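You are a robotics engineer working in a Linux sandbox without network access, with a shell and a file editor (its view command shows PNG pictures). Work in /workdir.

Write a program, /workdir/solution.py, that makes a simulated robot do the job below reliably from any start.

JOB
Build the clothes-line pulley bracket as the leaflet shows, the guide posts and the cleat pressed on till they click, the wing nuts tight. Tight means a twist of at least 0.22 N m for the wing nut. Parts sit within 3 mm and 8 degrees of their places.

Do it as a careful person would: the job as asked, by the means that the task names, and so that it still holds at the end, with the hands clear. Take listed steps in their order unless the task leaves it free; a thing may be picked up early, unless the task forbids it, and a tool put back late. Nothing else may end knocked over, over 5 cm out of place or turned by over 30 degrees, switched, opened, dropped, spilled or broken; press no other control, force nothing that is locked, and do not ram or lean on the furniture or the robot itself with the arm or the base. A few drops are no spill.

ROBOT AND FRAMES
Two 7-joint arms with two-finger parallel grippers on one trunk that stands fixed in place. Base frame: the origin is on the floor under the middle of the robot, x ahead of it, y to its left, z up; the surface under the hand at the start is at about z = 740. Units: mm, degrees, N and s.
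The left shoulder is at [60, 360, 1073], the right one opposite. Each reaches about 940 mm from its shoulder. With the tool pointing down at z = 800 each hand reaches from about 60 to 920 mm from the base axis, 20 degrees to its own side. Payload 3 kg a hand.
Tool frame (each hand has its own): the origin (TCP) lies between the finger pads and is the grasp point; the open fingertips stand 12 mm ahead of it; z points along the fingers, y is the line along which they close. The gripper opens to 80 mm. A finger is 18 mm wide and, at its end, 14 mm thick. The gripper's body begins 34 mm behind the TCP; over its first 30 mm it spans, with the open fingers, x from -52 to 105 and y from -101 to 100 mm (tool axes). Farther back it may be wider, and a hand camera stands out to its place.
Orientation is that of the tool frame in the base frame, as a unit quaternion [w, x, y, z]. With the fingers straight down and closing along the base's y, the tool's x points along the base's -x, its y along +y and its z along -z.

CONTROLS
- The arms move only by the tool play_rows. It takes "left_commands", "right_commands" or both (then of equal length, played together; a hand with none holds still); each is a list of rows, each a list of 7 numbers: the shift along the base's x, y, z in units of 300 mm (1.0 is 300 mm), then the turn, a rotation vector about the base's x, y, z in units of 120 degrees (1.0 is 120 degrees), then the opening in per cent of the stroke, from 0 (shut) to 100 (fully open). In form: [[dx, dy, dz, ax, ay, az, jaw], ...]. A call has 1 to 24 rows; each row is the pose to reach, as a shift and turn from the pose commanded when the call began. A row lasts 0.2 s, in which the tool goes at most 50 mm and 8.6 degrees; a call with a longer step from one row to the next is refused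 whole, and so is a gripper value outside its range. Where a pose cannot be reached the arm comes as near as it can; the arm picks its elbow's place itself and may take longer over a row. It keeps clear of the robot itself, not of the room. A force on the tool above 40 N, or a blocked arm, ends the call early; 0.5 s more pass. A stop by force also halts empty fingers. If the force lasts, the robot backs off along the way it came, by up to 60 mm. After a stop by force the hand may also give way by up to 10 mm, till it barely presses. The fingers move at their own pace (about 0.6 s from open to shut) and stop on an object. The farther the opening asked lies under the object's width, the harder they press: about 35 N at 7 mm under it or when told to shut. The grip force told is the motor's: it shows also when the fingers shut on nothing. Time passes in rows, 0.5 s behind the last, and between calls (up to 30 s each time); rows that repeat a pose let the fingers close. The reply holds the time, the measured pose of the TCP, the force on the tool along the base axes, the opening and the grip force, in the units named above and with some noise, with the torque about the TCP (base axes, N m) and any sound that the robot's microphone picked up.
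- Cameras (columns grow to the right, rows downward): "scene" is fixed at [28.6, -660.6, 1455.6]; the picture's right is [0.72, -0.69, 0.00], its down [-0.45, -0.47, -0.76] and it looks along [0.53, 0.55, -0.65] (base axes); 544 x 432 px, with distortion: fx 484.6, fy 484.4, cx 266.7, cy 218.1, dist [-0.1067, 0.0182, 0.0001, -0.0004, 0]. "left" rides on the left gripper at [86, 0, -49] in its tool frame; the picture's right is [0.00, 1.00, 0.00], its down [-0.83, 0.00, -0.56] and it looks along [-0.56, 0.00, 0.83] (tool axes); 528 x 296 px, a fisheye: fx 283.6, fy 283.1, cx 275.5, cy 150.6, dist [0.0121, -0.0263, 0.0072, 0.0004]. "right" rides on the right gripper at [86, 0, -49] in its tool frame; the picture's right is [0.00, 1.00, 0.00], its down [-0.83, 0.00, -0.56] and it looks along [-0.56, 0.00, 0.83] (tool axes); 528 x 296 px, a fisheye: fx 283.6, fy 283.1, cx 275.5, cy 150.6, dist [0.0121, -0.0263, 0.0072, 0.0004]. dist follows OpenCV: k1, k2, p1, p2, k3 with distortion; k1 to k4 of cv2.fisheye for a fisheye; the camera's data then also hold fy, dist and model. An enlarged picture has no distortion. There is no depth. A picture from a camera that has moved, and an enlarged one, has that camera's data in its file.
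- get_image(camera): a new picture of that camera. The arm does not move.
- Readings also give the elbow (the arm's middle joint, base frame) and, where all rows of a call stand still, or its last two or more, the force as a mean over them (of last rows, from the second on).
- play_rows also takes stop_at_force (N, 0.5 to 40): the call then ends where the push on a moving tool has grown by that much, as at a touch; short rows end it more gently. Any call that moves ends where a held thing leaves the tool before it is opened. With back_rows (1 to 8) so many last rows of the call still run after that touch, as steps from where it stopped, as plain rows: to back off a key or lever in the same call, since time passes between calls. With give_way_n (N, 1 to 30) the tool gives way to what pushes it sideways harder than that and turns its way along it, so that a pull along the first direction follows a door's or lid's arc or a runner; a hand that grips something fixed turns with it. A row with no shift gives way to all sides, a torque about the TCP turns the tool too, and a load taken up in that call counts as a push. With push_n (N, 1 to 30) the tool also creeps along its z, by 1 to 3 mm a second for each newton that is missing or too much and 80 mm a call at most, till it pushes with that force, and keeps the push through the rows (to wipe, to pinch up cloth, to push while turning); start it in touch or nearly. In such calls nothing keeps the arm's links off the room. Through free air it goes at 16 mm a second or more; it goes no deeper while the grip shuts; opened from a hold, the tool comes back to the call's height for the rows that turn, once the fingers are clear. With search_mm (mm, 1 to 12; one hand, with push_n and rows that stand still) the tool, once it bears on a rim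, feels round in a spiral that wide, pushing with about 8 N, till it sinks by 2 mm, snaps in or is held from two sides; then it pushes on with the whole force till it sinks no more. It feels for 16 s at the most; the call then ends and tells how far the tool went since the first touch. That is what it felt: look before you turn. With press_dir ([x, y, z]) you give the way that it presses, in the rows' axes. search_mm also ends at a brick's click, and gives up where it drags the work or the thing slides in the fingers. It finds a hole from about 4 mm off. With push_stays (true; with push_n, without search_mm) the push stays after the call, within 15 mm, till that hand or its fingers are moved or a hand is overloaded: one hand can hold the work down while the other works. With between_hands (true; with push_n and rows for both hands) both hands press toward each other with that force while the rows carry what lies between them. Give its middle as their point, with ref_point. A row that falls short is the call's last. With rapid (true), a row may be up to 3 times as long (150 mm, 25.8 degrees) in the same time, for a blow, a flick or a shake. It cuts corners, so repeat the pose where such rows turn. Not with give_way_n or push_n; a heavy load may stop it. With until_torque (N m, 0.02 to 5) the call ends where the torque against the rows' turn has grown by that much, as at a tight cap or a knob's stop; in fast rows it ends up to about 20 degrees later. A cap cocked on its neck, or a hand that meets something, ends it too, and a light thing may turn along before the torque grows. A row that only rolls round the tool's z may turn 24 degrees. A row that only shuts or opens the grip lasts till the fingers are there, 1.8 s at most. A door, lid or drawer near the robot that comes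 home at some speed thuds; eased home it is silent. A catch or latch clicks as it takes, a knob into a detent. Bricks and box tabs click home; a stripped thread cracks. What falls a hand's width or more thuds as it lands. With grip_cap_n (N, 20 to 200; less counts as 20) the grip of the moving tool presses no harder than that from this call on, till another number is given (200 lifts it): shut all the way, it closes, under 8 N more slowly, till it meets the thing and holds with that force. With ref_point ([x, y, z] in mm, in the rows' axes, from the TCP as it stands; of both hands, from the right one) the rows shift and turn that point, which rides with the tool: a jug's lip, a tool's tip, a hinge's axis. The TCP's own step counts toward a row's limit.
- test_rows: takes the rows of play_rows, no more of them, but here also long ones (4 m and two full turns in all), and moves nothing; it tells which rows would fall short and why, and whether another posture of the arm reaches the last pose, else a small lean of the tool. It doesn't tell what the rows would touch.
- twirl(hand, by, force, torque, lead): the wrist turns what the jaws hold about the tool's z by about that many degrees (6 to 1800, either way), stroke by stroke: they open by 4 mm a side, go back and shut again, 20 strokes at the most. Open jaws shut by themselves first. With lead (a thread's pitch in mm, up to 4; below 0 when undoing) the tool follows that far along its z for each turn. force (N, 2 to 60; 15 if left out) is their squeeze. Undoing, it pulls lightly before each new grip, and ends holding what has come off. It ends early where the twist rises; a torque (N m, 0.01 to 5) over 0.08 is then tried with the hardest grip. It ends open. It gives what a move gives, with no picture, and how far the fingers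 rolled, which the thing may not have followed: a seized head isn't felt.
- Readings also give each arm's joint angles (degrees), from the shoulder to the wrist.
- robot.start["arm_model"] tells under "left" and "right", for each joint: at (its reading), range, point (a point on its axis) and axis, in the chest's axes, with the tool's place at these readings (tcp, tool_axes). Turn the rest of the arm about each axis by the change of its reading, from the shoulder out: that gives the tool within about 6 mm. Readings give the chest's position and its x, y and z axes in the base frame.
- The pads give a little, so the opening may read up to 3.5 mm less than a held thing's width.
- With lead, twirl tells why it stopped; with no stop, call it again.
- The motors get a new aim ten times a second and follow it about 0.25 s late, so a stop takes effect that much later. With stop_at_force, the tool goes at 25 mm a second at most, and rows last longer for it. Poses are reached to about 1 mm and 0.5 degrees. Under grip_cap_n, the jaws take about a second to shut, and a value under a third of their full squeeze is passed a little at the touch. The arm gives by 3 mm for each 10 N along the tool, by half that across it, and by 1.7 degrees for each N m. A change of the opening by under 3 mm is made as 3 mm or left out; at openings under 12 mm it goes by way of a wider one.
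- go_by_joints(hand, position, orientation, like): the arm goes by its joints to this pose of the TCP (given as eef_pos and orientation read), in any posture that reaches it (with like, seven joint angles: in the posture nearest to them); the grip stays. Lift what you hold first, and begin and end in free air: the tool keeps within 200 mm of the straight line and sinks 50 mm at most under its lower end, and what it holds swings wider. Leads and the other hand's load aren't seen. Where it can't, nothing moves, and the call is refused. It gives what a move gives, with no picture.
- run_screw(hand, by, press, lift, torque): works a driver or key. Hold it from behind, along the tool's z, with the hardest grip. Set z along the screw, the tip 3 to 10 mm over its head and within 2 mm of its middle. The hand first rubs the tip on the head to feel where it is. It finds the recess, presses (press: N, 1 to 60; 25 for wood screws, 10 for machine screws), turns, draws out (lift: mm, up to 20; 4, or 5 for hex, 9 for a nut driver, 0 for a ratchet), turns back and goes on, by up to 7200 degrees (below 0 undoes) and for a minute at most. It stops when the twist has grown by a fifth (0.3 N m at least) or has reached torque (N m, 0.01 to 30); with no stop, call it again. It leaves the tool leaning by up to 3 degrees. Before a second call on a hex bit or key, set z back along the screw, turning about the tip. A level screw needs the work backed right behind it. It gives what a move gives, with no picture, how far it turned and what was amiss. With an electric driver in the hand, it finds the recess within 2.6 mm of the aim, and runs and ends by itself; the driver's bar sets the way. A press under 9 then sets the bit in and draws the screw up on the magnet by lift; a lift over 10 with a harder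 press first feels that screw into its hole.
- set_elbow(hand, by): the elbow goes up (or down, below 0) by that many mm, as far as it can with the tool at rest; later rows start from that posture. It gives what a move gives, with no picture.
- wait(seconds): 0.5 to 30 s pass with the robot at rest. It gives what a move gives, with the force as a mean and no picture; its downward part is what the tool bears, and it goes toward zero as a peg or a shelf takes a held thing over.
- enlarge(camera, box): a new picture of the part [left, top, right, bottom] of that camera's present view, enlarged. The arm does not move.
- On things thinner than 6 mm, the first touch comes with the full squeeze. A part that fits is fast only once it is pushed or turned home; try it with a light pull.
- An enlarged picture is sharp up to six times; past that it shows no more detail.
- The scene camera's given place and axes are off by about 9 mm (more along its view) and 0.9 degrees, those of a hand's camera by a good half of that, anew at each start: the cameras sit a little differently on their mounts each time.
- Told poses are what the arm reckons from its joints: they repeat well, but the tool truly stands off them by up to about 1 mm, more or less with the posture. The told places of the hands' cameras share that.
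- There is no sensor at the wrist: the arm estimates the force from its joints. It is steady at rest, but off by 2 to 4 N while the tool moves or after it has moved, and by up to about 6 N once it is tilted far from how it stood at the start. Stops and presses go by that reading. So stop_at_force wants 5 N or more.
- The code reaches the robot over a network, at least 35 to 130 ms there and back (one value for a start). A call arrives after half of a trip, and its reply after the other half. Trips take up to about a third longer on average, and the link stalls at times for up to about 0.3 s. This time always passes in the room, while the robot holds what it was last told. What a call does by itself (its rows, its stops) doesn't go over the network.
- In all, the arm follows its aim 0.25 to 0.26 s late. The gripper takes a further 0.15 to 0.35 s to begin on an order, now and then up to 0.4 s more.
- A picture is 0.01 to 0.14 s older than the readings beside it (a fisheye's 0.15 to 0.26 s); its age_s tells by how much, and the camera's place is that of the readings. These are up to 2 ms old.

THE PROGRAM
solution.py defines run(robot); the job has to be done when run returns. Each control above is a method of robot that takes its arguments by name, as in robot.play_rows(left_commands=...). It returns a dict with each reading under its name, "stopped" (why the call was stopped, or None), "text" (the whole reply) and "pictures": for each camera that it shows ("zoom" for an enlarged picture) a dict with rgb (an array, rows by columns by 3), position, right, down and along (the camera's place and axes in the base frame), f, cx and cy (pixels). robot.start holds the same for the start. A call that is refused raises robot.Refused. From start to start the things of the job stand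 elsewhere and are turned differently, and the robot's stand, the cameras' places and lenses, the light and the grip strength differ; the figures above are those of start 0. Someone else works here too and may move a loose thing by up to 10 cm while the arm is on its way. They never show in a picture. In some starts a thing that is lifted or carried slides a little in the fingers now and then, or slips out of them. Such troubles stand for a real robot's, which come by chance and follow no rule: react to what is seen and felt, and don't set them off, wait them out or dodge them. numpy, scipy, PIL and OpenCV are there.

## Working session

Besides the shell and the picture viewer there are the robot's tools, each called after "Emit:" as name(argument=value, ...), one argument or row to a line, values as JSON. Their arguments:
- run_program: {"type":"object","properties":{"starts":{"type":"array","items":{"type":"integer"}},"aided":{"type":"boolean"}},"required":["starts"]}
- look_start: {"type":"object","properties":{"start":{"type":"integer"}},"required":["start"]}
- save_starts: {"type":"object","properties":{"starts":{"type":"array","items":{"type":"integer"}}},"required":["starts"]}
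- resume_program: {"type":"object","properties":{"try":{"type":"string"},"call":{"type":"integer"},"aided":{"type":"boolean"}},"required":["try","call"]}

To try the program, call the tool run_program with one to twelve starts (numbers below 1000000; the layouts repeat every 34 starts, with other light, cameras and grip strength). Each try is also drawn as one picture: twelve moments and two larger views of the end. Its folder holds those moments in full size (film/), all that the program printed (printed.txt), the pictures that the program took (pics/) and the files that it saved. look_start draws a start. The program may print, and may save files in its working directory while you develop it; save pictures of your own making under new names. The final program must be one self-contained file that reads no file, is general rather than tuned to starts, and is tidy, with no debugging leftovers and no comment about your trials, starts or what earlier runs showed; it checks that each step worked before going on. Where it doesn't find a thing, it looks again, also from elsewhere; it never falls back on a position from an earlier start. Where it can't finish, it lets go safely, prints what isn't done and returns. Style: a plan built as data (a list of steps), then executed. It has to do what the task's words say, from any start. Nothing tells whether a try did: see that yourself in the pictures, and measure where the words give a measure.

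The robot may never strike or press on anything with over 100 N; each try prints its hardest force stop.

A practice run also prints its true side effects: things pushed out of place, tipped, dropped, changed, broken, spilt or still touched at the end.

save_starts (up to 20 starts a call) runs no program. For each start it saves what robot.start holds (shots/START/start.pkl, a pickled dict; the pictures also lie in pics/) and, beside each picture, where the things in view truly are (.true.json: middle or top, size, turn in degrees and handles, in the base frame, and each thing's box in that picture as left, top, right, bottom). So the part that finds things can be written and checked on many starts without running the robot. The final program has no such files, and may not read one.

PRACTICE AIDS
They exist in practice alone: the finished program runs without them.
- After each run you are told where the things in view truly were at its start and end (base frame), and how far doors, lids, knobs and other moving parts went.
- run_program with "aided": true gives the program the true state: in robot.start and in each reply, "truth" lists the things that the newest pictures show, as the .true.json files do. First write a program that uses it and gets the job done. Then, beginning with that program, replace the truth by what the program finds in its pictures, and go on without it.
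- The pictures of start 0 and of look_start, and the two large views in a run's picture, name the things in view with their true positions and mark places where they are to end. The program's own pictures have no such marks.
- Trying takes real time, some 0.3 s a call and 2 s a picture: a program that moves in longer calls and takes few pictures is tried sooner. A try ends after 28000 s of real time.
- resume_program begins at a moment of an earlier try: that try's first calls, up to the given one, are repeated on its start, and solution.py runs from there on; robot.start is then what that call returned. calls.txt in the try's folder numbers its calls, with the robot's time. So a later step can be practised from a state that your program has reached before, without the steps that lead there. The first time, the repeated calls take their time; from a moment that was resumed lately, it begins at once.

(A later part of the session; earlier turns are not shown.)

```bash
cd /workdir; cat src/40_arm* src/50_world*
```

```text
# ---------------------------------------------------------------- one arm

def skin(corners, spacing):
    """Points all over the hull of the corners."""
    points = []
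    for triangle in corners[ConvexHull(corners).simplices]:
        count = math.ceil(max(length(side) for side in triangle - np.roll(triangle, 1, axis=0)) / spacing * 2)
        shares = np.array([(a, b, count - a - b) for a in range(count + 1) for b in range(count + 1 - a)])
        points.append(shares @ triangle / count)
    points = np.vstack(points)
    _, firsts = np.unique(np.round(points / spacing), axis=0, return_index=True)
    return np.vstack([corners, points[firsts]])


PAD = np.vstack([box((-8.72, 8.72), (0, 9.46), (-5.49,)),
                 *(box((-4.31 - out, 4.31 + out), (0, 9.46), (7.59 + up,)) for out, up in arc(4.41))])
STEM = np.vstack([box((-9, 9), (8, 17), (-5.5,)), box((-12, 12), (12, 38), (-36,))])
FINGER = [box((-9, 9), (0, 14), (-6, 12)), STEM]
FINGER_SKIN = np.vstack([skin(piece, 4) for piece in FINGER])
HAND_SKIN = np.vstack([
    skin(np.vstack([box((-x, x), (-y, y), zs) for x, y, zs in
                    ((16, 94, [-34]), (20, 70, [-34]), (17, 100, [-40]), (24, 103, [-55, -100]), (33, 55, [-65]))]), 6),
    skin(box((-52, 0), (-16, 16), (-45, -100)), 6),
    skin(box((-42, 42), (-95, 95), (-100, -140)), 14),
    skin(slab([(70, -56), (91, -44), (101, -53), (106, -62), (118, -80), (90, -100), (40, -115)], 46), 9),
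    skin(np.vstack([lathe((58, -115), (58, -275), sides=12), lathe((70, -130), (70, -200), x=20, sides=12)]), 25),
])


def both_fingers(points, opening):
    one = points + (0, opening / 2, 0)
    return [one, one * (1, -1, 1)]


@lru_cache(maxsize=None)
def fingers_shape(opening):
    """The fingers, a little too large, for hiding what lies behind them."""
    grown = [piece + 0.6 * np.sign(piece - piece.mean(0)) for piece in FINGER]
    return Shape([side for piece in grown for side in both_fingers(piece, opening)], spacing=50)


@lru_cache(maxsize=None)
def hand_skin(opening):
    return np.vstack([HAND_SKIN, *both_fingers(FINGER_SKIN, opening)])


@lru_cache(maxsize=None)
def floor_for(tilt, slant, opening):
    """The lowest height of the TCP at which the hand stays off the table."""
    return TABLE + 1.2 - carry(tool_pose((0, 0, 0), 0, tilt, slant), hand_skin(opening))[:, 2].min()


STIFFNESS = 2.6         # N for each mm that the hand is told to go past what it meets
TWIST_GIVE = 1.7        # degrees for each N m
ROLL_LAG = 0.25         # degrees by which a free roll stays behind its aim


class Arm:
    def __init__(self, robot, hand, heard):
        start = robot.start
        self.robot, self.hand = robot, hand
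        self.side = 1 if hand == "left" else -1
        chest = shift(*start["chest position"])
        chest[:3, :3] = np.array(start["chest axes"]).T
        self.kinematics = Kinematics(start["arm_model"][hand], chest)
        self.heard = heard
        self.settled = True
        self._note(start)
        self.aim = self.pose
        self.jaw = 80.0
        self.mount = np.zeros(6)
        self.lens = start["pictures"][hand]
        self.camera = inverse(self.pose) @ camera_pose(self.lens)

    def _note(self, reply):
        def reading(name):
            return np.array(reply[f"{self.hand}_{name}"], float)
        self.pose = shift(*reading("eef_pos"))
        self.pose[:3, :3] = Rotation.from_quat(np.roll(reading("orientation"), -1)).as_matrix()
        self.joints, self.force, self.moment = reading("joint angles"), reading("force"), reading("moment")
        self.width = float(reading("gripper_width"))
        self.heard += [line for line in reply["text"].splitlines() if line.startswith("heard")]
        return reply

    def call(self, name, **arguments):
        self.settled = name == "wait"
        try:
            return self._note(getattr(self.robot, name)(**arguments))
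        except self.robot.Refused as refusal:
            raise Refusal(f"the robot refused a move: {refusal}") from refusal

    def play(self, poses, **options):
        """Plays one row for each pose; True if the call ended early."""
        rows = [[*((place_of(pose) - place_of(self.aim)) / 300), *(turn_between(self.aim, pose) / 120),
                 self.jaw / 0.8] for pose in poses]
        reply = self.call("play_rows", **{f"{self.hand}_commands": np.array(rows).tolist()}, **options)
        stopped = bool(reply["stopped"]) or "out of reach" in reply["text"]
        self.aim = self.pose if stopped else poses[-1]
        if "push_n" in options:
            self.aim = raised(self.pose, -max(0.0, self.force[2]) / STIFFNESS)
        return stopped

    def glide(self, *poses, step=45.0, rest=0, **options):
        """Goes through the poses in straight lines."""
        path = [self.aim]
        for pose in poses:
            start = path[-1]
            change = np.r_[place_of(pose) - place_of(start), turn_between(start, pose)]
            count = max(1, math.ceil(max(length(change[:3]) / step, length(change[3:]) / 8.2)))
            path += [nudged(start, change * (k + 1) / count) for k in range(count)]
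        path += [path[-1]] * rest
        return any(self.play(path[first:first + 24], **options) for first in range(1, len(path), 24))

    def roll(self, angle, lift=0.0, axis=None, rest=0, **options):
        """Lifts the hand a little and then rolls it about an upright axis, by default through the TCP."""
        start, about = raised(self.aim, lift), shift(*(place_of(self.aim) if axis is None else axis))
        angles = np.linspace(0, angle, 1 + math.ceil(abs(angle) / 22.5))[0 if lift or not angle else 1:]
        return self.play([about @ turn(z=part) @ inverse(about) @ start for part in [*angles, *[angle] * rest]],
                         **options)

    def twist(self):
        """The torque against a clockwise roll, from the reading and from how far the wrist gives."""
        return (self.moment[2] + (turn_between(self.aim, self.pose)[2] - ROLL_LAG) / TWIST_GIVE) / 2

    def set_jaw(self, opening, **options):
        self.jaw = float(np.clip(opening, 0, 80))
        return self.play([self.aim], **options)

    def swing(self, pose, joints):
        """Goes to the pose by the joints, into the given posture."""
        orientation = np.roll(Rotation.from_matrix(pose[:3, :3]).as_quat(), 1)
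        reply = self.call("go_by_joints", hand=self.hand, position=place_of(pose).tolist(),
                          orientation=orientation.tolist(), like=joints.tolist())
        self.aim = self.pose if reply["stopped"] else pose
        return reply["stopped"]

    def lens_pixel(self, x, y):
        """Where a direction (x, y, 1) in the camera's frame lies in its fisheye picture."""
        lens, radius = self.lens, math.hypot(x, y) + 1e-9
        angle = math.atan(radius)
        bent = angle * (1 + sum(k * angle ** (2 * n + 2) for n, k in enumerate(lens["dist"])))
        return lens["cx"] + lens["f"] * bent * x / radius, lens["cy"] + lens["fy"] * bent * y / radius

    def look(self, point, radius):
        """An enlarged picture that reaches about `radius` mm round the point, taken with the arm at rest."""
        if not self.settled:
            self.call("wait", seconds=0.5)
        local = carry(inverse(self.pose @ self.camera @ nudged(np.eye(4), self.mount)), point)
        x, y, half = np.array([local[0], local[1], radius]) / max(local[2], 20.0)
        rows, columns = self.lens["rgb"].shape[:2]
        (left, one), (right, other) = self.lens_pixel(x - half, y), self.lens_pixel(x + half, y)
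        row = np.clip((one + other) / 2, 5, rows - 5)
        frame = np.clip(left, 0, columns - 20), row - 5, np.clip(right, 20, columns), row + 5
        reply = self.robot.enlarge(camera=self.hand, box=[int(round(value)) for value in frame])
        return View(reply["pictures"]["zoom"], self.mount, [(fingers_shape(round(self.width)), self.pose)])

    def calibrate(self):
        """Learns how the camera sits, by looking at the pads."""
        sights = []
        for opening in (12, 44, 80):
            self.set_jaw(opening)
            view = self.look(carry(self.pose, (0, 0, 3)), opening / 2 + 27)
            view.on_hand = [(Shape(both_fingers(STEM, self.width), spacing=50), self.pose)]
            pads = Shape(both_fingers(PAD, self.width), spacing=0.5)
            sights.append(Sight(view, pads, lambda _, pose=self.pose: pose))
        self.mount = camera_mount(sights)


# ---------------------------------------------------------------- what stands where

class World:
    """The things on the table, and from them a map of heights that the hand has to stay above."""

    def __init__(self):
        self.grid = Grid(2.0)
        self.leaflet = self.bracket = self.rest = None
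        self.berth = None       # where the bracket stood at first
        self.loose = []
        self.placed = None
        self.fitted = {}
        self.table = np.ones(self.grid.size, bool)
        self.clutter = np.zeros(self.grid.size, bool)
        self.bare = np.zeros(self.grid.size, bool)
        self.next_stands = {-1: math.inf, 1: math.inf}

    def things(self, without=None):
        """Shapes and poses of all that is known."""
        named = [("leaflet", self.leaflet), ("bracket", self.bracket), ("rest", self.rest),
                 *((step.name, self.bracket @ pose) for step, pose in self.fitted.items()),
                 *((part.name, part.pose) for part in self.loose if part is not without)]
        return [(SHAPES[name], pose) for name, pose in named if pose is not None]

    def unsettled(self):
        """Where a part may be that is put on but not yet seen to be home."""
        step = self.placed
        if step is None or step.name == "nut":
            return []
        return [(SHAPES[step.name], raised(self.bracket @ step.seat, z)) for z in (0, min(8, step.entry - step.z))]

    def around(self, place, radius, without=None):
        """The known things that come within the radius of the place, and so may hide it."""
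        def near(shape, pose):
            local = carry(inverse(pose), place)
            return length(local - np.clip(local, shape.corners.min(0), shape.corners.max(0))) < radius
        return [thing for thing in self.things(without) if near(*thing)]

    def read_table(self, views):
        """Finds the table's outline and what unknown things stand on it."""
        grid = self.grid
        wood, other = grid.tally(views, 0, self.things())
        plain = cv2.morphologyEx((wood > 0.5).astype(np.uint8), cv2.MORPH_OPEN, grid.disc(20))
        _, labels, stats, _ = cv2.connectedComponentsWithStats(plain)
        large = 1 + np.flatnonzero(stats[1:, cv2.CC_STAT_AREA] * grid.cell ** 2 > 150 ** 2)
        if not len(large):
            raise Trouble("the table was not seen")
        outline = cv2.convexHull(cv2.findNonZero(np.isin(labels, large).astype(np.uint8)))
        table = cv2.fillConvexPoly(np.zeros(grid.size, np.uint8), outline, 1)
        strange = ((other > 0.5) & (wood < 0.5)).astype(np.uint8)
        self.table = table > 0
        self.clutter = cv2.morphologyEx(strange & cv2.erode(table, grid.disc(10)), cv2.MORPH_OPEN, grid.disc(4)) > 0
        for part in self.loose:
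            self.clutter &= np.linalg.norm(grid.places - part.middle[:2], axis=2) > 55
        self.bare = cv2.erode(table, grid.disc(50)) > 0
        self.read_stands(wood > 0.5)

    def from_leaflet(self):
        """For each cell, how far it lies behind the leaflet's foot and how far to its side."""
        return np.moveaxis((self.grid.places - self.leaflet[:2, 3]) @ self.leaflet[:2, :2], -1, 0)

    def read_stands(self, wood):
        """Finds where other stands begin, in line with the leaflet: there is wood before them and none behind."""
        depth, across = self.from_leaflet()
        lanes = np.floor(across / 20)

        def wooden(near, far, least):
            cells = lanes[wood & (depth > near) & (depth < far)]
            return {lane for lane, count in zip(*np.unique(cells, return_counts=True)) if count > least}

        taken = wooden(-120, -8, 0) - wooden(10, 60, 100)
        for border in (20 * lane for lane in taken if lane - 1 in taken and abs(lane) > 25):
            side = int(np.sign(border))
            self.next_stands[side] = min(self.next_stands[side], abs(border) - 45)

    def could_hold_part(self, place):
        """True on the table, but not behind the leaflet's face or amid unknown things."""
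        local = carry(inverse(self.leaflet), place)
        rim = self.grid.index(place + ring(38, 0))
        return (self.table[self.grid.index(place)] and not (local[0] > 0 and abs(local[1]) < 213)
                and self.clutter[rim].mean() < 0.6)

    def heights(self, without=None, margin=4):
        grid = self.grid
        heights = np.where(self.clutter, 46, 0).astype(np.float32)
        for shape, pose in self.things(without):
            if shape is SHAPES["leaflet"]:
                continue
            for piece in shape.pieces:
                corners = carry(pose, piece)
                outline = cv2.convexHull(np.stack(grid.index(corners)[::-1], -1).astype(np.int32))
                covered = cv2.fillConvexPoly(np.zeros(grid.size, np.uint8), outline, 1) > 0
                heights[covered] = np.maximum(heights[covered], corners[:, 2].max() - TABLE)
        if self.leaflet is not None:
            depth, across = self.from_leaflet()
            stand = (np.abs(across) < 211) | (across > self.next_stands[1]) | (-across > self.next_stands[-1])
            behind = stand & (depth > -2) & (depth < 200)
            heights[behind] = np.minimum(8 + 1.9 * depth[behind], 310)
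        return Heights(grid, cv2.dilate(heights, grid.disc(margin)) + TABLE)


@dataclass
class Heights:
    grid: Grid
    tops: np.ndarray

    def gap(self, points):
        """How far the lowest of the points stays above the things; the bare table asks for less room."""
        tops = self.tops[self.grid.index(points)]
        return float((points[:, 2] - tops - np.where(tops > TABLE, 3, 0)).min())

    def hand_gap(self, pose, opening):
        return self.gap(carry(pose, hand_skin(round(opening))))

    def arm_gap(self, arm, joints, opening):
        pose, points, _ = arm.kinematics.forward(joints)
        forearm = [points[5] + share * (points[3] - points[5]) + ring(70, -50, sides=8) for share in (0, 0.3, 0.6)]
        return min(self.hand_gap(pose, opening), self.gap(np.vstack(forearm)))

    @cached_property
    def widened(self):
        return Heights(self.grid, cv2.dilate(self.tops, self.grid.disc(6)))

    @cached_property
    def room(self):
        """For each cell, the distance to the nearest thing."""
        return self.grid.cell * cv2.distanceTransform((self.tops <= TABLE).astype(np.uint8), cv2.DIST_L2, 3)


# ---------------------------------------------------------------- choosing grips and places

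CRUISE = TABLE + 150


@dataclass
class Reach:
    """A pose of a hand, with the postures at it and straight above it at cruising height."""
    arm: Arm
    pose: np.ndarray
    joints: np.ndarray
    above: np.ndarray
    cramped: bool = False

    @property
    def strain(self):
        return max(self.arm.kinematics.strain(joints) for joints in (self.joints, self.above)) + 25 * self.cramped


def cruising(pose):
    return raised(pose, max(0.0, CRUISE - pose[2, 3]))


def reach_for(arm, pose, opening, heights):
    """None unless the hand can come down to the pose without touching anything."""
    if heights.hand_gap(pose, opening) < 0:
        return None
    joints = arm.kinematics.posture(pose)
    above = None if joints is None else arm.kinematics.solve(cruising(pose), joints, relax=False)
    if above is None or min(joints[3], above[3]) < 38 or heights.arm_gap(arm, joints, opening) < -0.5:
        return None
    return Reach(arm, pose, joints, above, heights.widened.hand_gap(pose, opening) < 0)


def easiest(options, enough=4):
    """Of (cost, Reach or None, ...) tuples in rising cost, the best among the first few that can be reached."""
    found = []
    for option in options:
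        if option[1] is not None:
            found.append(option)
            if len(found) >= enough:
                break
    return min(found, key=lambda option: option[0] + option[1].strain, default=None)


@dataclass
class Grip:
    name: str
    pose: np.ndarray
    tilt: float
    slant: float
    widths: tuple           # the least and the most between the pads when they hold
    opening: int            # on the way down
    held: np.ndarray        # the part's pose in the tool's frame
    taken: np.ndarray       # the same when the fingers shut

    @property
    def cost(self):
        return 0.3 * abs(self.tilt) + abs(self.slant) + (0.8 * abs(self.held[0, 3]) if self.name == "bar" else 0)


def grips_on(name, pose, tilts, slants=(0,)):
    """Every grip that meets the part squarely."""
    kind, lean = KINDS[name], lean_of(pose)
    waist = kind.waists[0] if lean < 45 else kind.waists[1] if lean < 150 else 7
    if not kind.round:
        closings = [(bearing(pose[:3, axis]), width, waist) for axis, width in enumerate(kind.widths[:2]) if width]
    elif 45 < lean < 135:
        closings = [(bearing(pose[:3, 2]) + 90, kind.widths[0], waist)]
    else:
        closings = [(angle, kind.widths[0], waist) for angle in range(0, 180, 15)]
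    if 75 < lean < 105:
        closings.append((bearing(pose[:3, 2]), kind.widths[2], kind.widths[2] / 2))
    offsets = range(-32, 33, 8) if name == "bar" else [0]
    return [grip_at(name, pose, (x, 0, z), closing + side, tilt, slant, width - 4.5, 15)
            for tilt in tilts for slant in slants for closing, width, z in closings
            for side in (-90, 90) for x in offsets]


def rough_grips_on(name, pose, tilts):
    """Tight grips from every side, good enough for carrying the part out of a corner."""
    middle = carry(inverse(pose), middle_of(name, pose))
    grips = [grip_at(name, pose, middle, heading, tilt, 0, 1.5, 8) for tilt in tilts for heading in range(0, 360, 10)]
    return [grip for grip in grips if grip.opening < 75]


def slanted_grips_on(name, pose, tilts):
    """Grips that lean the hand's wide body away from something tall."""
    return grips_on(name, pose, tilts, (-20, -14, -8, 8, 14, 20))


def grip_at(name, pose, point, heading, tilt, slant, least, slack):
    tool = tool_pose(carry(pose, point), heading, tilt, slant) @ shift(z=-3)
    span = 2 * np.abs(carry(inverse(tool) @ pose, SHAPES[name].corners)[:, 1]).max()
    opening = round(span + slack)
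    tool = raised(tool, max(0.0, floor_for(tilt, slant, opening) - tool[2, 3]))
    held = inverse(tool) @ pose
    return Grip(name, tool, tilt, slant, (least, span + 2.5), opening, held, held)


def turns_left(name, pose):
    """The quarter turns that the part is from standing upright."""
    lean = lean_of(pose)
    if name == "pulley":
        lean = min(lean, 180 - lean)
    return 0 if lean <= KINDS[name].steady + 1 else 1 if lean < 110 else 2


def awkward(arm, pose):
    """A quick guess at how hard the pose is for the arm."""
    wrist = place_of(pose) - 207 * pose[:3, 2] - arm.kinematics.shoulder
    roll = abs(wrapped(bearing(pose[:3, 0]) - bearing(wrist) - 180))
    return 0.2 * max(0.0, length(wrist) - 650) + 0.08 * roll


def easiest_grip(arms, grips, heights, enough=6):
    """The (cost, Reach, Grip) that suits one of the arms best."""
    pairs = sorted(((awkward(arm, grip.pose) + grip.cost, arm, grip) for arm in arms for grip in grips),
                   key=lambda pair: pair[0])
    options = ((cost, reach_for(arm, grip.pose, grip.opening, heights), grip) for cost, arm, grip in pairs)
    return easiest(options, enough)


def stroke_start(reach, heights):
    """The same place with the wrist wound up for a clockwise stroke; None if the hand has no room to roll."""
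    kinematics = reach.arm.kinematics
    sense = np.sign(kinematics.forward(reach.joints)[2][6, 2])
    for past_middle in (105, 90, 120):
        wound = (kinematics.low[6] + kinematics.high[6]) / 2 + sense * past_middle
        pose = reach.pose @ turn(z=sense * (reach.joints[6] - wound))
        if all(heights.hand_gap(pose @ turn(z=angle), 52) >= 0 for angle in range(-25, 230, 15)):
            return Reach(reach.arm, pose, np.r_[reach.joints[:6], wound], np.r_[reach.above[:6], wound])
    return None


def setting_down(grip, tilt):
    """The tool's pose over the origin, heading 0, for letting go at that tilt; and how far the part then falls."""
    name, tool = grip.name, tool_pose((0, 0, 0), 0, tilt, grip.slant)
    part = tool @ grip.held
    tool = shift(*(place_of(on_table(name, part)) - place_of(part) - middle_of(name, part) * (1, 1, 0))) @ tool
    fall = max(0.0, floor_for(tilt, grip.slant, grip.opening) - tool[2, 3])
    return raised(tool, fall), fall


def tilt_for_turning(grip):
    """The tilt that brings the part a quarter turn nearer to upright, or None."""
    name = grip.name
    goal = turns_left(name, grip.pose @ grip.held) - 1
    options = []
    for tilt in range(-27, 61):
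        tool, fall = setting_down(grip, tilt)
        lean = lean_of(tool @ grip.held)
        off = abs(lean - 90) if goal else min(lean, 180 - lean) if name == "pulley" else lean
        if off <= (25 if goal else KINDS[name].steady) and fall <= (9 if goal else 0.5):
            options.append((off + 2 * fall + 0.6 * max(0, tilt - 56), tilt))
    return min(options)[1] if options and goal >= 0 else None


def settled(name, pose):
    """The resting pose that the part falls into from this one."""
    poses = resting_poses(name, middle_of(name, pose), 5)
    axes = [2] if KINDS[name].round else [0, 2]
    return max(poses, key=lambda rest: rest[:3, 2] @ pose[:3, 2] + abs(rest[:3, axes[0]] @ pose[:3, axes[0]]))
```

```bash
cd /workdir; cat src/60_shop*
```

```text
# ---------------------------------------------------------------- the worker

class Worker:
    def __init__(self, robot):
        self.heard = []
        self.arms = [Arm(robot, hand, self.heard) for hand in ("left", "right")]
        self.world = World()
        self.active = None
        self.grip = None
        self.surveys = 0
        self.shunned = []

    # -------- getting about

    def rise(self, arm):
        """Straight up to cruising height."""
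        if arm.aim[2, 3] < CRUISE - 1 and arm.glide(cruising(arm.aim)):
            raise self.hindered("was held back on its way up")

    def way_is_free(self, arm, start, end, heights):
        gaps = [heights.arm_gap(arm, start + share * (end - start), 80) for share in np.linspace(0, 1, 25)]
        return min(gaps) >= min(30, gaps[0] - 3, gaps[-1] - 3)

    def routes(self, arm, pose, joints):
        """Lists of (pose, posture) that lead to the goal; the plainest of those that are free comes first."""
        heights, solve = self.world.heights(), arm.kinematics.solve
        first, last = (shift(-120, 0, 90) @ end for end in (arm.aim, pose))
        first, last = (first, solve(first, arm.joints)), (last, solve(last, joints))
        middle = tool_pose((480, 150 * arm.side, CRUISE + 120), 180)
        middle = middle, arm.kinematics.posture(middle)
        for stops in ([], [first], [last], [first, last], [first, middle], [first, middle, last]):
            route = [stop for stop in stops if stop[1] is not None] + [(pose, joints)]
            postures = [arm.joints] + [stop[1] for stop in route]
            if len(stops) == 3 or all(self.way_is_free(arm, *pair, heights) for pair in zip(postures, postures[1:])):
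                yield route

    def move(self, arm, pose, joints):
        """Up to cruising height and over to the pose, round the leaflet if need be."""
        self.rise(arm)
        if length(place_of(pose) - place_of(arm.aim)) < 30 and np.abs(joints - arm.joints).max() < 15:
            stopped = arm.glide(pose, rest=1)
        else:
            try:
                stopped = any(arm.swing(*stop) for stop in next(self.routes(arm, pose, joints)))
            except Refusal:
                self.shunned.append(place_of(pose))
                stopped = any(arm.swing(*stop) for stop in list(self.routes(arm, pose, joints))[-1])
        if stopped or length(place_of(pose) - place_of(arm.pose)) > 5:
            raise self.hindered("did not get through")

    def hindered(self, how):
        return Trouble(f"the {self.grip.name} slipped out" if self.grip and not self.holding() else f"the hand {how}")

    def park(self, arm):
        pose = tool_pose((330, 520 * arm.side, 1080), 180)
        self.move(arm, pose, arm.kinematics.posture(pose))

    def go(self, arm, pose, joints):
        """Moves the arm, with the other one out of its way."""
        if self.active is not arm:
            self.park(self.arms[arm is self.arms[0]])
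            self.active = arm
        self.move(arm, pose, joints)

    def go_above(self, reach):
        self.go(reach.arm, cruising(reach.pose), reach.above)

    # -------- looking

    def viewpoint(self, arms, place, headings):
        """A pose at cruising height from which the place is well in view."""
        heights, options = self.world.heights(), []
        for arm in arms:
            inward = toward(bearing(arm.kinematics.shoulder - place))
            for rank, heading in enumerate(headings):
                for back, lift in ((0, 0), (40, 0), (80, 0), (120, 30), (170, 70)):
                    pose = tool_pose(np.r_[(place + back * inward)[:2], CRUISE + lift], heading)
                    x, y, z = carry(inverse(pose @ arm.camera), place)
                    if abs(x) < 0.6 * z and -0.42 * z < y < 0.3 * z:
                        cost = awkward(arm, pose) + 0.3 * back + 4 * rank + 25 * (arm is not self.active)
                        options.append((cost, arm, pose))
        best = easiest(((cost, reach_for(arm, pose, 80, heights)) for cost, arm, pose in
                        sorted(options, key=lambda option: option[0])), enough=2)
        if best is None:
            raise Trouble("no hand can look there")
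        return best[1]

    def overview(self):
        """Pictures of the whole table from high up, each time from other places."""
        dx, dy = ((0, 0), (-40, 70), (20, -70), (-20, 20))[self.surveys % 4]
        self.surveys += 1
        views = []
        for arm in sorted(self.arms, key=lambda arm: arm is not self.active):
            middle = 275 * arm.side + dy
            for x, tilt, far in ((530, 28, 480), (640, 5, 790)):
                pose = tool_pose((x + dx, middle, 1110), 180, tilt)
                self.go(arm, pose, arm.kinematics.posture(pose))
                if not arm.mount.any():
                    arm.calibrate()
                arm.set_jaw(80)
                views += [arm.look((far, middle + across, TABLE), 240) for across in (-165, 165)]
        return views

    def survey(self):
        """Finds everything on the table anew."""
        world, views = self.world, self.overview()
        world.leaflet = find_leaflet(views)
        on = (*world.fitted, world.placed) if world.placed else tuple(world.fitted)
        world.bracket = find_bracket(views, world.leaflet, world.bracket, assembly(on))
        world.loose = []
        bar = None if any(step.name == "bar" for step in on) else find_bar(views, world.leaflet, world.bracket)
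        if bar is not None:
            world.loose.append(Part("bar", bar))
            if world.rest is None and bar[2, 3] > TABLE + 7:
                world.rest = raised(bar, -14)
        world.read_table(views)
        wanted = sorted({step.name for step in PLAN if step not in world.fitted})
        world.loose += find_parts(wanted, views, world.things(), world.could_hold_part)
        world.read_table(views)

    def measure(self, arm, part, reach):
        """Looks at the part from where the hand is; False if it is not there."""
        size = np.ptp(SHAPES[part.name].corners, axis=0).max() / 2
        view = arm.look(part.middle, size + reach + 14)
        others = self.world.around(part.middle, 70, without=part)
        if part.name == "bar":
            score, pose = identify_bar(view, part.pose, reach, others)
        else:
            score, _, pose = identify([part.name], view, part.middle, reach, others)
        if score < KINDS[part.name].likeness:
            return False
        if part.name == "post":
            pose = open_end_down(arm.look(middle_of("post", pose), 24), pose)
        part.pose, part.merit = pose, score
        return True

    def locate(self, name, near, part=None):
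        """A loose part of that name, freshly measured from close by."""
        world = self.world
        candidates = [other for other in world.loose if other.name == name]
        candidates.sort(key=lambda other: (other is not part, other.merit < 0.68,
                                           turns_left(name, other.pose) * 300 + length(other.middle - near)))
        for candidate in candidates:
            self.go_above(self.viewpoint(self.arms, candidate.middle, (180, 150, -150, 110, -110)))
            if self.measure(self.active, candidate, 14):
                return candidate
            world.loose.remove(candidate)
            if candidate.merit > 0.78:
                raise Trouble(f"a {name} is no longer where it was")
        raise Trouble(f"no {name} was found")

    # -------- gripping and setting down

    @staticmethod
    def lower(arm, pose, slow=24.0, force=7.0):
        """Straight down to the pose, feeling its way for the last stretch; True if it met something."""
        start = raised(pose, min(slow, arm.aim[2, 3] - pose[2, 3]))
        return bool(arm.glide(start, rest=1) or arm.glide(pose, step=2.5, stop_at_force=force))

    def holding(self):
        return self.grip is not None and self.grip.widths[0] < self.active.width < self.grip.widths[1]

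    def let_go(self):
        if self.grip is not None:
            self.active.set_jaw(self.grip.opening)
            self.grip = None

    def pick(self, part, reach, grip, family=grips_on):
        """Takes the part, after a last look from straight above the grip."""
        arm = reach.arm
        self.go_above(reach)
        axis = part.pose[:3, 2]
        found = self.measure(arm, part, 8)
        alike = part.pose[:3, 2] @ axis
        if not found or (abs(alike) if part.name == "pulley" else alike) < 0.9:
            raise Trouble(f"the {part.name} is not where it was")
        planned = grip.pose
        grip = min(family(part.name, part.pose, [grip.tilt]),
                   key=lambda other: length(turn_between(other.pose, planned)) + apart(other.pose, planned))
        arm.set_jaw(grip.opening)
        if self.lower(arm, grip.pose) and arm.pose[2, 3] > grip.pose[2, 3] + 2:
            raise Trouble(f"the fingers met something over the {part.name}")
        x, _, z = carry(inverse(arm.pose), place_of(grip.pose))
        grip.held = grip.taken = shift(x, 0, z) @ grip.held
        arm.set_jaw(0)
        self.grip = grip
        if not self.holding():
            self.let_go()
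            raise Trouble(f"the fingers did not get the {part.name}")
        self.world.loose.remove(part)
        self.rise(arm)

    def check_grip(self):
        """Looks at the held part, and takes in how it has slid between the pads."""
        arm, grip = self.active, self.grip
        if not self.holding():
            raise Trouble(f"the {grip.name} slipped out")
        pose = arm.pose @ grip.held
        view = arm.look(carry(arm.pose, (35, 0, 5)) if grip.name == "bar" else middle_of(grip.name, pose), 45)
        score, held = in_hand(grip.name, view, arm.pose, grip.taken)
        if score < 0.45:
            raise Trouble(f"the {grip.name} has slid in the fingers")
        grip.held = held

    def put(self, reach):
        """Sets the held part down on the table."""
        arm, grip = reach.arm, self.grip
        self.go_above(reach)
        if not self.holding():
            raise Trouble(f"the {grip.name} slipped out")
        self.lower(arm, raised(reach.pose, -0.3), force=6)
        part = Part(grip.name, settled(grip.name, arm.pose @ grip.held), merit=0.7)
        self.world.loose.append(part)
        self.let_go()
        self.rise(arm)
        return part

    def place_for(self, arm, grip, tilt, fitters, heights):
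        """Where the arm can set the part down at that tilt, so that the next grip will be easy."""
        world, name = self.world, grip.name
        low, _ = setting_down(grip, tilt)
        standing = turns_left(name, low @ grip.held) == 0
        size = np.ptp(SHAPES[name].corners, axis=0).max() / 2
        places = world.grid.places[::12, ::12].reshape(-1, 2)
        cells = world.grid.index(places)
        roomy = world.bare[cells] & (heights.room[cells] > min(size, 30) + 32)
        options = []
        for place, room in zip(places[roomy], heights.room[cells][roomy]):
            beyond = min(length(place - other.kinematics.shoulder[:2]) for other in fitters) - 700
            cost = (0.03 * length(place - grip.pose[:2, 3]) + 0.02 * length(place - world.bracket[:2, 3])
                    + 0.3 * max(0.0, size + 70 - room) + min(max(0.0, beyond), 90.0)
                    + 60 * sum(length(place - other[:2]) < 90 for other in self.shunned))
            for heading in range(0, 360, 30):
                pose = shift(*place) @ turn(z=heading) @ low
                options.append((cost + awkward(arm, pose), pose))

        def checked(pose):
            cells = world.grid.index(carry(pose @ grip.held, SHAPES[name].points))
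            if heights.room[cells].min() < 12 or not world.bare[cells].all():
                return None
            reach = reach_for(arm, pose, grip.opening, heights)
            if reach and not standing:
                next_grips = self.turning_grips(name, settled(name, pose @ grip.held))
                return reach if easiest_grip(self.arms, next_grips, heights, 1) else None
            return reach

        options.sort(key=lambda option: option[0])
        return easiest(((cost, checked(pose)) for cost, pose in options[:2500]), enough=6)

    @staticmethod
    def turning_grips(name, pose):
        tilts = (-20, -27, -14) if turns_left(name, pose) == 1 else (55, 45, 20, 0)
        return [grip for grip in grips_on(name, pose, tilts) if tilt_for_turning(grip) is not None]

    def shift_part(self, part, fitters, family, grips, turning=False, margin=4):
        """Takes the part with one of the grips and sets it down in the open; None if no hand can."""
        heights, plans = self.world.heights(part, margin), []
        for arm in self.arms:
            taking = easiest_grip([arm], grips, heights)
            if taking:
                grip = taking[2]
                leaving = self.place_for(arm, grip, tilt_for_turning(grip) if turning else grip.tilt, fitters, heights)
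                if leaving:
                    cost = sum(option[0] + option[1].strain for option in (taking, leaving))
                    plans.append((cost + 10 * (arm is not self.active), taking[1], grip, leaving[1]))
        if not plans:
            return None
        _, taking, grip, leaving = min(plans, key=lambda plan: plan[0])
        self.pick(part, taking, grip, family)
        return self.put(leaving)

    def carry_clear(self, part, fitters, margin=4):
        self.shunned.append(part.middle)
        for family in (grips_on, rough_grips_on, slanted_grips_on):
            grips = family(part.name, part.pose, (0, -10, 15, -20, 30, 45, 54))
            moved = self.shift_part(part, fitters, family, grips, margin=margin)
            if moved:
                return moved
        return None

    def rehandle(self, part, fitters):
        """Turns the part toward upright, or brings it into the open, or else clears a neighbour away."""
        turning = self.turning_grips(part.name, part.pose) if turns_left(part.name, part.pose) else []
        moved = self.shift_part(part, fitters, grips_on, turning, turning=True) or self.carry_clear(part, fitters)
        if moved:
            return moved
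        for other in sorted(self.world.loose, key=lambda other: length(other.middle - part.middle)):
            if other is not part and length(other.middle - part.middle) < 90 and self.carry_clear(other, self.arms):
                return part
        moved = self.carry_clear(part, fitters, margin=0)
        if moved is None:
            raise Trouble(f"no hand can take the {part.name}")
        return moved

    def ways_to_fit(self, step):
        """For each arm that can fit the step's part, its easiest way."""
        heights = self.world.heights()
        grips = grips_on(step.name, self.world.bracket @ step.seat, [0])
        grips = [grip for grip in grips if heights.hand_gap(grip.pose, grip.opening + 10) >= 0] or grips
        ways = {arm: option[1] for arm in self.arms for option in [easiest_grip([arm], grips, heights)] if option}
        if step.finish == "tighten":
            ways = {arm: way for arm in ways for way in [stroke_start(ways[arm], heights)] if way}
        if not ways:
            raise Trouble(f"no hand reaches the {step.name}'s place")
        return ways

    def fetch(self, step):
        """Gets a part upright into a hand that can fit it; gives that hand's way to fit it."""
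        world, ways, part = self.world, self.ways_to_fit(step), None
        for _ in range(6):
            part = self.locate(step.name, place_of(world.bracket @ step.seat), part)
            if turns_left(part.name, part.pose) == 0:
                heights, grips = world.heights(without=part), grips_on(part.name, part.pose, [0])
                options = [(option[0] + option[1].strain + ways[arm].strain + 10 * (arm is not self.active), option)
                           for arm in ways for option in [easiest_grip([arm], grips, heights)] if option]
                if options:
                    _, reach, grip = min(options, key=lambda option: option[0])[1]
                    self.pick(part, reach, grip)
                    return ways[reach.arm]
            part = self.rehandle(part, list(ways))
        raise Trouble(f"the {step.name} could not be made ready")

    def free_hand(self):
        """Sets down what the hand holds, and takes the hand up."""
        arm = self.active
        if self.holding():
            self.rise(arm)
            tilt = self.grip.tilt if turns_left(self.grip.name, self.grip.pose @ self.grip.held) else 0
            leaving = self.place_for(arm, self.grip, tilt, self.arms, self.world.heights())
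            if leaving is None:
                raise Trouble(f"there is no room to set the {self.grip.name} down")
            self.put(leaving[1])
        elif arm:
            self.let_go()
            self.rise(arm)

    def stand_clear(self):
        """Leaves the hands empty and away from the work."""
        for action in (self.free_hand, self.free_hand, lambda: self.park(self.active or self.arms[0])):
            try:
                action()
            except MISHAPS as trouble:
                print(f"While clearing away: {trouble}")
```

```bash
cd /workdir; cat src/70_fitting* src/80_run*; cat dev/mk.sh dev/log.py dev/trace.py
```

```text
# ---------------------------------------------------------------- fitting

PITCH = 1.25            # of the studs' thread
WING_LEAD = 25.0        # degrees by which the wings stand off the pads' faces when the hub is gripped
WING_SLACK = 10.0       # degrees of roll that are lost before the wings follow
FINAL_TURN = 26.0       # degrees on from where the nut is felt to bear
LASTING_TWIST = 0.30    # N m; the 0.22 asked for, and a margin for the reading
NUT_OPENING = 50.0      # clears the wings
BEAR_DOWN = 3.0         # mm, for about 7 N


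class Fitter(Worker):
    def measure_bracket(self, step, earlier=()):
        """Looks at the bracket round the step's place; its pose is refined on this view and the earlier ones."""
        arm, world = self.active, self.world
        shape, flat = assembly(tuple(world.fitted)), raised(world.bracket, TABLE - world.bracket[2, 3])
        others = [(SHAPES["nut"], flat @ pose) for done, pose in world.fitted.items() if done.name == "nut"]
        others += world.unsettled()
        view = arm.look(carry(flat, (step.x, 0, 35)), 75)
        if self.grip:
            view.on_hand.append((SHAPES[self.grip.name], arm.pose @ self.grip.held))
        turned = [flat @ shift(step.x) @ turn(z=yaw) @ shift(-step.x) for yaw in range(-8, 9, 2)]
        guesses = [flat, *best_matches(shape, view, turned, 12, others, count=2)]
        fits = [refine(shape, [view], guess, (3, 3, 0.7, 0.1, 0.1, 1.5), others) for guess in guesses]
        pose = max(fits, key=lambda fit: support(shape, view, fit, others, 0.8))
        if support(shape, view, pose, others, 0.8) < 0.55:
            raise Trouble("the bracket is not where it was")
        world.bracket = pose
        rigid = assembly(tuple(done for done in world.fitted if done.finish == "press"))
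        others = world.unsettled() + [(SHAPES[done.name], pose @ seat) for done, seat in world.fitted.items()
                                      if done.finish != "press"]
        pose = refine(rigid, [*earlier, view], pose, (1, 1, 0.5, 0.05, 0.05, 0.5), others, reaches=(1.2, 0.8, 0.5, 0.3))
        if support(rigid, view, pose, others) > 0.6:
            world.bracket = pose
        if world.berth is None:
            world.berth = world.bracket
        return view

    def seat_of(self, step):
        seat = self.world.bracket @ step.seat
        return shift(*place_of(seat)) @ turn(z=bearing(seat[:3, 0]))

    def goal(self, step, way):
        """The tool's pose that has the held part on its seat."""
        seat, held = self.seat_of(step), self.grip.held
        tool = tool_pose((0, 0, 0), bearing(way.pose[:3, 0]))
        part = tool @ held
        if lean_of(part) > (0.5 if step.name == "bar" else 3):
            tool = turn(*np.cross(part[:3, 2], EZ) * lean_of(part) / math.sin(math.radians(lean_of(part)))) @ tool
        if step.name in ("bar", "cleat"):
            tool = turn(z=wrapped(bearing(seat[:3, 0]) - bearing(part[:3, 0]), 180)) @ tool
        tool = shift(*(place_of(seat) - place_of(tool @ held))) @ tool
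        if lean_of(part) > 15 or lean_of(part) > 3 and self.world.heights().hand_gap(tool, self.grip.opening) < -2:
            raise Trouble(f"the {step.name} sits badly in the fingers")
        return tool

    def take_aim(self, step, way):
        """Hovers over the seat and measures it; the bar hides its studs, so it is held to either side of them."""
        arm, top, views = way.arm, step.top - step.z, []
        self.check_grip()
        for side in (-1, 1) if step.name == "bar" else (0,):
            aside = shift(*(55 * side * self.world.bracket[:3, 1]))
            if side < 1:
                arm.glide(aside @ arm.aim, rest=1)
                self.measure_bracket(step)
            if arm.glide(aside @ raised(self.goal(step, way), top + (30 if side else 16)), rest=1):
                raise self.hindered("met something on its way")
            views.append(self.measure_bracket(step, views))
        arm.glide(raised(self.goal(step, way), top + 12), step=15, rest=1)
        self.check_grip()
        return self.goal(step, way)

    def insert(self, step, way):
        """Lowers the held part onto its peg, stud or tongue, feeling for it if need be."""
        arm, entry, top = way.arm, step.entry - step.z, step.top - step.z
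        self.go_above(way)
        for _ in range(3):
            goal = self.take_aim(step, way)
            arm.glide(raised(goal, top + 8), raised(goal, -2), step=2.7, stop_at_force=7)
            if arm.pose[2, 3] > goal[2, 3] + entry - step.bite and self.holding():
                arm.play([arm.aim] * 4, push_n=10, search_mm=4)
            if not self.holding() or arm.pose[2, 3] < goal[2, 3] + entry - step.bite:
                return
            self.rise(arm)
        raise Trouble(f"the {step.name} would not go on")

    def inspect(self, step):
        """The part's pose on its seat, which is given up if it shows none. The bar's height shows from the side."""
        world = self.world
        for aside in (0, 35, -35):
            if aside or step.name == "bar":
                heading = bearing(world.bracket[:3, 1]) + aside
                self.go_above(self.viewpoint(self.arms, place_of(self.seat_of(step)), (heading, heading + 180)))
            self.measure_bracket(step)
            seat = self.seat_of(step)
            view = self.active.look(middle_of(step.name, seat), 75 if step.name == "bar" else 45)
            others = world.around(place_of(seat), 70)
            score, pose = seated(step.name, view, seat, step.entry - step.z, others)
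            if score > 0.55:
                return pose
        world.placed = None
        raise Trouble(f"the {step.name} is not on its seat")

    def height_of(self, step):
        """How far the part stands above its seat."""
        return self.inspect(step)[2, 3] - self.seat_of(step)[2, 3]

    def push_down(self, step, height, forces):
        """Presses straight on the part's top with shut fingers, harder and harder till it clicks."""
        arm = self.active
        tall = SHAPES[step.name].corners[:, 2].max()
        home = moved_to(arm.aim, place_of(self.seat_of(step)) + (0, 0, tall + 12))
        arm.set_jaw(0)
        if not self.lower(arm, raised(home, -7), slow=height + 15):
            raise Trouble(f"the fingers missed the {step.name}")
        unloaded = arm.force[:2]
        for force in forces:
            ease = shift(*(arm.force[:2] - unloaded) / (3 * STIFFNESS), (arm.force[2] - force) / STIFFNESS)
            if self.clicked() or arm.glide(ease @ arm.aim, step=1.5 if force < 40 else 15, rest=2):
                break
        arm.glide(raised(home, height + 45))
        arm.set_jaw(60)

    def clicked(self):
        return any("snap" in sound or "click" in sound for sound in self.heard)

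    def press(self, step, way):
        height = self.height_of(step)
        for _ in range(2):
            if not self.clicked():
                self.push_down(step, height, (16, 23, 28, 32, 50))
                height = self.height_of(step)
        if height > (1.5 if self.clicked() else 0.6):
            raise Trouble(f"the {step.name} has not clicked home")
        return step.seat

    def lay(self, step, way):
        height = self.height_of(step)
        if step.name == "bar" and height > 1.8:
            self.push_down(step, height, (12, 20))
            height = self.height_of(step)
        if height > 2.6:
            raise Trouble(f"the {step.name} has not gone down")
        return step.seat

    # -------- wing nuts

    def homeward(self, step):
        """Strokes drag the bracket toward the hand's axis, so that is set a little toward where it first stood."""
        return np.clip(0.15 * ((self.world.berth - self.world.bracket) @ step.seat)[:2, 3], -2, 2)

    def straddle(self, step, way, nut):
        """Brings the open fingers down beside the hub, their edges just behind the wings; gives the room to roll."""
        arm = way.arm
        if arm is not self.active or apart(arm.aim, way.pose) > 15:
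            self.go_above(way)
        wound = bearing(way.pose[:3, 0])
        back = (wound + 25 - bearing(nut[:3, 0]) + WING_LEAD) % 180 - 25
        arm.set_jaw(NUT_OPENING)
        arm.roll(-back - wrapped(bearing(arm.aim[:3, 0]) - wound + 90) + 90)
        pose = tool_pose(place_of(self.seat_of(step)) + (*self.homeward(step), 17), wound - back)
        if self.lower(arm, pose, slow=27) and arm.pose[2, 3] > pose[2, 3] + 2:
            raise Trouble("the fingers met something over the nut")
        return 180 - back

    def grip_hub(self, arm):
        """Shuts on the hub and bears down on it, which keeps the bracket from turning along."""
        arm.set_jaw(0)
        if not 13 < arm.width < 21:
            self.leave_nut(arm)
            raise Trouble("the fingers did not get the nut's hub")
        arm.roll(0, lift=-BEAR_DOWN)

    @staticmethod
    def leave_nut(arm):
        arm.set_jaw(NUT_OPENING)
        arm.glide(raised(arm.aim, 50), rest=1)

    def run_down(self, arm, room, strokes):
        """Quick strokes while the nut runs free; False if one of them met a twist."""
        self.grip_hub(arm)
        stopped = arm.roll(-min(room, 180), until_torque=0.42)
        while not stopped and strokes > 1:
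            strokes -= 1
            arm.set_jaw(NUT_OPENING)
            arm.roll(180, lift=BEAR_DOWN)
            self.grip_hub(arm)
            stopped = arm.roll(-180, until_torque=0.42)
        self.leave_nut(arm)
        return not stopped

    def snug(self, arm, room):
        """One stroke in small steps, summing the twist above 0.2 N m as readings scatter; True once the nut bears."""
        self.grip_hub(arm)
        twists, surplus, bears = [0.0], 0.0, False
        while room > (-45 if surplus else 0) and not bears:
            angle = 4 if surplus or twists[-1] > 0.15 else 11
            room -= angle
            if arm.roll(-angle):
                break
            twists.append(arm.twist())
            surplus = max(0.0, surplus + angle * (twists[-1] - 0.2))
            bears = surplus > 3 or min(twists[-2:]) > 0.5
        self.leave_nut(arm)
        return bears

    def firm_up(self, arm, angle):
        """Leans on the work and turns the nut slowly on by about that angle; gives the twist that lasts."""
        self.grip_hub(arm)
        for _ in range(6):
            if arm.force[2] > 16 or arm.roll(0, lift=-2):
                break
        for _ in range(round((angle + WING_SLACK) / 3)):
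            if arm.roll(-3, rest=3) or arm.twist() > 0.85:
                break
        arm.call("wait", seconds=2)
        twist = arm.twist()
        arm.roll(2)
        self.leave_nut(arm)
        return twist

    def nut_state(self, step):
        """The nut's pose, its height over its seat and its turn on the bracket."""
        nut = self.inspect(step)
        return nut, nut[2, 3] - self.seat_of(step)[2, 3], bearing(nut[:3, 0]) - bearing(self.world.bracket[:3, 0])

    def run_home(self, step, way):
        """Screws the nut down till it bears on something."""
        arm, free = way.arm, True
        for _ in range(14):
            nut, height, _ = self.nut_state(step)
            room = self.straddle(step, way, nut)
            strokes = min(5, math.floor(((height - 0.9) / PITCH * 360 - room) / 180) + 1)
            if free and strokes > 0:
                free = self.run_down(arm, room, strokes)
            elif self.snug(arm, room):
                return
            else:
                free = True
        raise Trouble("the nut does not come down")

    def tighten(self, step, way):
        """Turns the nut on from where it bears, till it is both seen and felt to be tight."""
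        self.run_home(step, way)
        nut, height, first = self.nut_state(step)
        if height > 1.5:
            raise Trouble("the nut has jammed on its way down")
        beyond = 0.0
        for _ in range(3):
            self.straddle(step, way, nut)
            twist = self.firm_up(way.arm, max(12.0, FINAL_TURN - beyond))
            nut, _, yaw = self.nut_state(step)
            beyond = wrapped(first - yaw - 45, 180) + 45
            if twist > 1.8 * LASTING_TWIST or twist > LASTING_TWIST and beyond > FINAL_TURN - 8:
                return step.seat @ turn(z=yaw)
        raise Trouble("the nut does not get tight")

    def do(self, step):
        if self.world.placed is step:
            way = min(self.ways_to_fit(step).values(), key=lambda way: way.strain)
            self.go_above(way)
        else:
            way = self.fetch(step)
            self.heard.clear()
            self.insert(step, way)
            self.world.placed = step
            if step.finish == "tighten" and self.holding():
                way.arm.roll(-180, lift=-1.5, axis=place_of(way.arm.pose @ self.grip.held), until_torque=0.42)
            self.let_go()
            way.arm.glide(raised(way.arm.aim, 55), rest=1)
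        self.world.fitted[step] = getattr(self, step.finish)(step, way)
        self.world.placed = None


# ---------------------------------------------------------------- carrying out the plan

ATTEMPTS = 8


def carry_out(fitter, step):
    """Tries the step till it is seen to be done, looking over the whole table anew after each mishap."""
    for attempt in range(ATTEMPTS):
        try:
            if attempt or fitter.world.bracket is None:
                fitter.free_hand()
                fitter.survey()
            fitter.do(step)
            return True
        except MISHAPS as trouble:
            print(f"{step.name} at {step.x:.0f} mm: {trouble}")
    return False


def run(robot):
    fitter = Fitter(robot)
    done = all(carry_out(fitter, step) for step in PLAN)
    fitter.stand_clear()
    undone = [f"{step.name} at {step.x:.0f} mm" for step in PLAN if step not in fitter.world.fitted]
    print("The pulley bracket is built." if done else "Not done: " + ", ".join(undone))
#!/bin/bash
# builds solution.py from src and an optional experiment file
cd /workdir; cat src/*.py $@ > solution.py; python3 -m py_compile solution.py

import time as _time
class Logged:
    """dev proxy: logs every call"""
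    def __init__(self,robot,n=0): self._r=robot; self.start=robot.start; self.Refused=robot.Refused; self.n=n; self.t=0
    def __getattr__(self,name):
        if name.startswith('_'): raise AttributeError(name)
        f=getattr(self._r,name)
        def g(**k):
            self.n+=1
            try: r=f(**k)
            except self.Refused as e:
                note(f'   #{self.n} {name} REFUSED {e} {k.get("position")} {k.get("like")}'); raise
            self.t=r.get('time',self.t)
            h=k.get('hand') or k.get('camera') or ('left' if 'left_commands' in k else 'right' if 'right_commands' in k else getattr(self,'h','left')); self.h=h
            if name!='enlarge':
                o={a:b for a,b in k.items() if not a.endswith('commands') and a not in('hand','like','orientation','position')}
                rows=k.get(h+'_commands')
                snd=[l for l in r['text'].split('\n') if not l.startswith(('left_','right_','time','chest','truth','stopped','left joints','right joints'))]
                note(f"   #{self.n} {r['time']:.1f} {h[0]} {name[:4]}{len(rows) if rows else ''} {o or ''} p={r[h+'_eef_pos']} F={r[h+'_force']} M={r[h+'_moment'][2]} w={r[h+'_gripper_width']} g={r[h+'_grip_force']} {r['stopped'] or ''} {' '.join(snd)[:300]}")
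            else: note(f'   #{self.n} zoom {h}')
            return r
        return g
def note(*a):
    with open('log.txt','a') as f: print(*a,file=f)
def pz(p): return '(%.1f,%.1f,%.1f|yaw%.1f lean%.1f to%.0f)'%(*place_of(p),bearing(p[:3,0]),lean_of(p),bearing(p[:3,2]))

import pickle as _pk
def _wrap(owner,name,show):
    g=globals(); f=getattr(owner,name) if owner else g[name]
    def w(*a,**k):
        r=f(*a,**k)
        try: s=show(a,r)
        except Exception as e: s=f'?{e!r}'
        if s is not None: note(name,s)
        return r
    setattr(owner,name,w) if owner else g.__setitem__(name,w)
def _rel(a,b):
    return np.r_[place_of(b)-place_of(a),turn_between(a,b)].round(1).tolist()
_wrap(None,'in_hand',lambda a,r:f'{a[0]} {r[0]:.2f} {_rel(a[3],r[1])}')
_wrap(None,'seated',lambda a,r:f'{a[0]} {r[0]:.2f} {_rel(a[2],r[1])}')
_wrap(None,'camera_mount',lambda a,r:r.round(2).tolist())

_wrap(Worker,'measure',lambda a,r:f'{a[2].name} {r} {a[2].merit:.2f} {pz(a[2].pose)}')
_wrap(Worker,'survey',lambda a,r:pz(a[0].world.bracket)+' '+' '.join(f'{p.name}:{p.merit:.2f}@{p.middle[0]:.0f},{p.middle[1]:.0f}/{lean_of(p.pose):.0f}' for p in a[0].world.loose))
_wrap(Worker,'pick',lambda a,r:f'{a[0].active.hand} {a[1].name} tilt {a[3].tilt} w={a[0].active.width}')
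_wrap(Worker,'put',lambda a,r:pz(r.pose))
_wrap(Fitter,'measure_bracket',lambda a,r:pz(a[0].world.bracket))
_wrap(Fitter,'insert',lambda a,r:'foot above seat %.1f'%((a[0].active.pose@a[0].grip.held)[2,3]-a[0].seat_of(a[1])[2,3]))
def dump(W,robot):
    w=W.world
    _pk.dump(dict(n=robot.n,world={k:v for k,v in vars(w).items() if k not in('grid','loose','fitted','placed')},loose=[(p.name,p.pose,p.merit) for p in w.loose],
        fitted=[(PLAN.index(s),p) for s,p in w.fitted.items()],placed=[PLAN.index(w.placed)] if w.placed else [],surveys=W.surveys,active=W.active.hand,grip=W.grip and vars(W.grip),
        arms=[{k:v for k,v in vars(a).items() if k not in('robot','kinematics','heard')}|{'kin':vars(a.kinematics)} for a in W.arms]),open(f'state{robot.n}.pkl','wb'))
def restore(robot,path):
    d=_pk.load(open(path,'rb')); robot=Logged(robot,d['n']); W=Fitter.__new__(Fitter); W.heard=[]; W.world=World(); vars(W.world).update(d['world'])
    W.world.loose=[Part(*p) for p in d['loose']]; W.world.fitted={PLAN[i]:p for i,p in d['fitted']}; W.world.placed=next((PLAN[i] for i in d['placed'] if PLAN[i] not in W.world.fitted),None); W.shunned=[]; W.surveys=d['surveys']; W.arms=[]
    for a in d['arms']:
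        arm=Arm.__new__(Arm); vars(arm).update(a); arm.kinematics=Kinematics.__new__(Kinematics); vars(arm.kinematics).update(a['kin']); arm.robot=robot; arm.settled=False; arm.heard=W.heard; W.arms.append(arm)
    W.active=W.arms[d['active']=='right']; W.grip=None
    return robot,W
_wrap(Arm,'twist',lambda a,r:f'{r:.2f}')
_wrap(Fitter,'straddle',lambda a,r:f'room {r:.0f} j={a[0].active.joints.round()}')
_wrap(Fitter,'snug',lambda a,r:r)
_wrap(Fitter,'firm_up',lambda a,r:f'{a[2]:.0f} lasting {r:.2f}')
_wrap(Fitter,'run_down',lambda a,r:f'{a[3]} {r}')
_do=Fitter.do
def _traced(W,step):
    robot=W.arms[0].robot; note('STEP',step.name,step.x,'call',robot.n,'t',robot.t); dump(W,robot)
    try: _do(W,step)
    except Trouble as e: note('TROUBLE',robot.n,e); raise
Fitter.do=_traced
_run=run
def run(robot):
    robot=Logged(robot); _run(robot); print(robot.n,robot.t)
```

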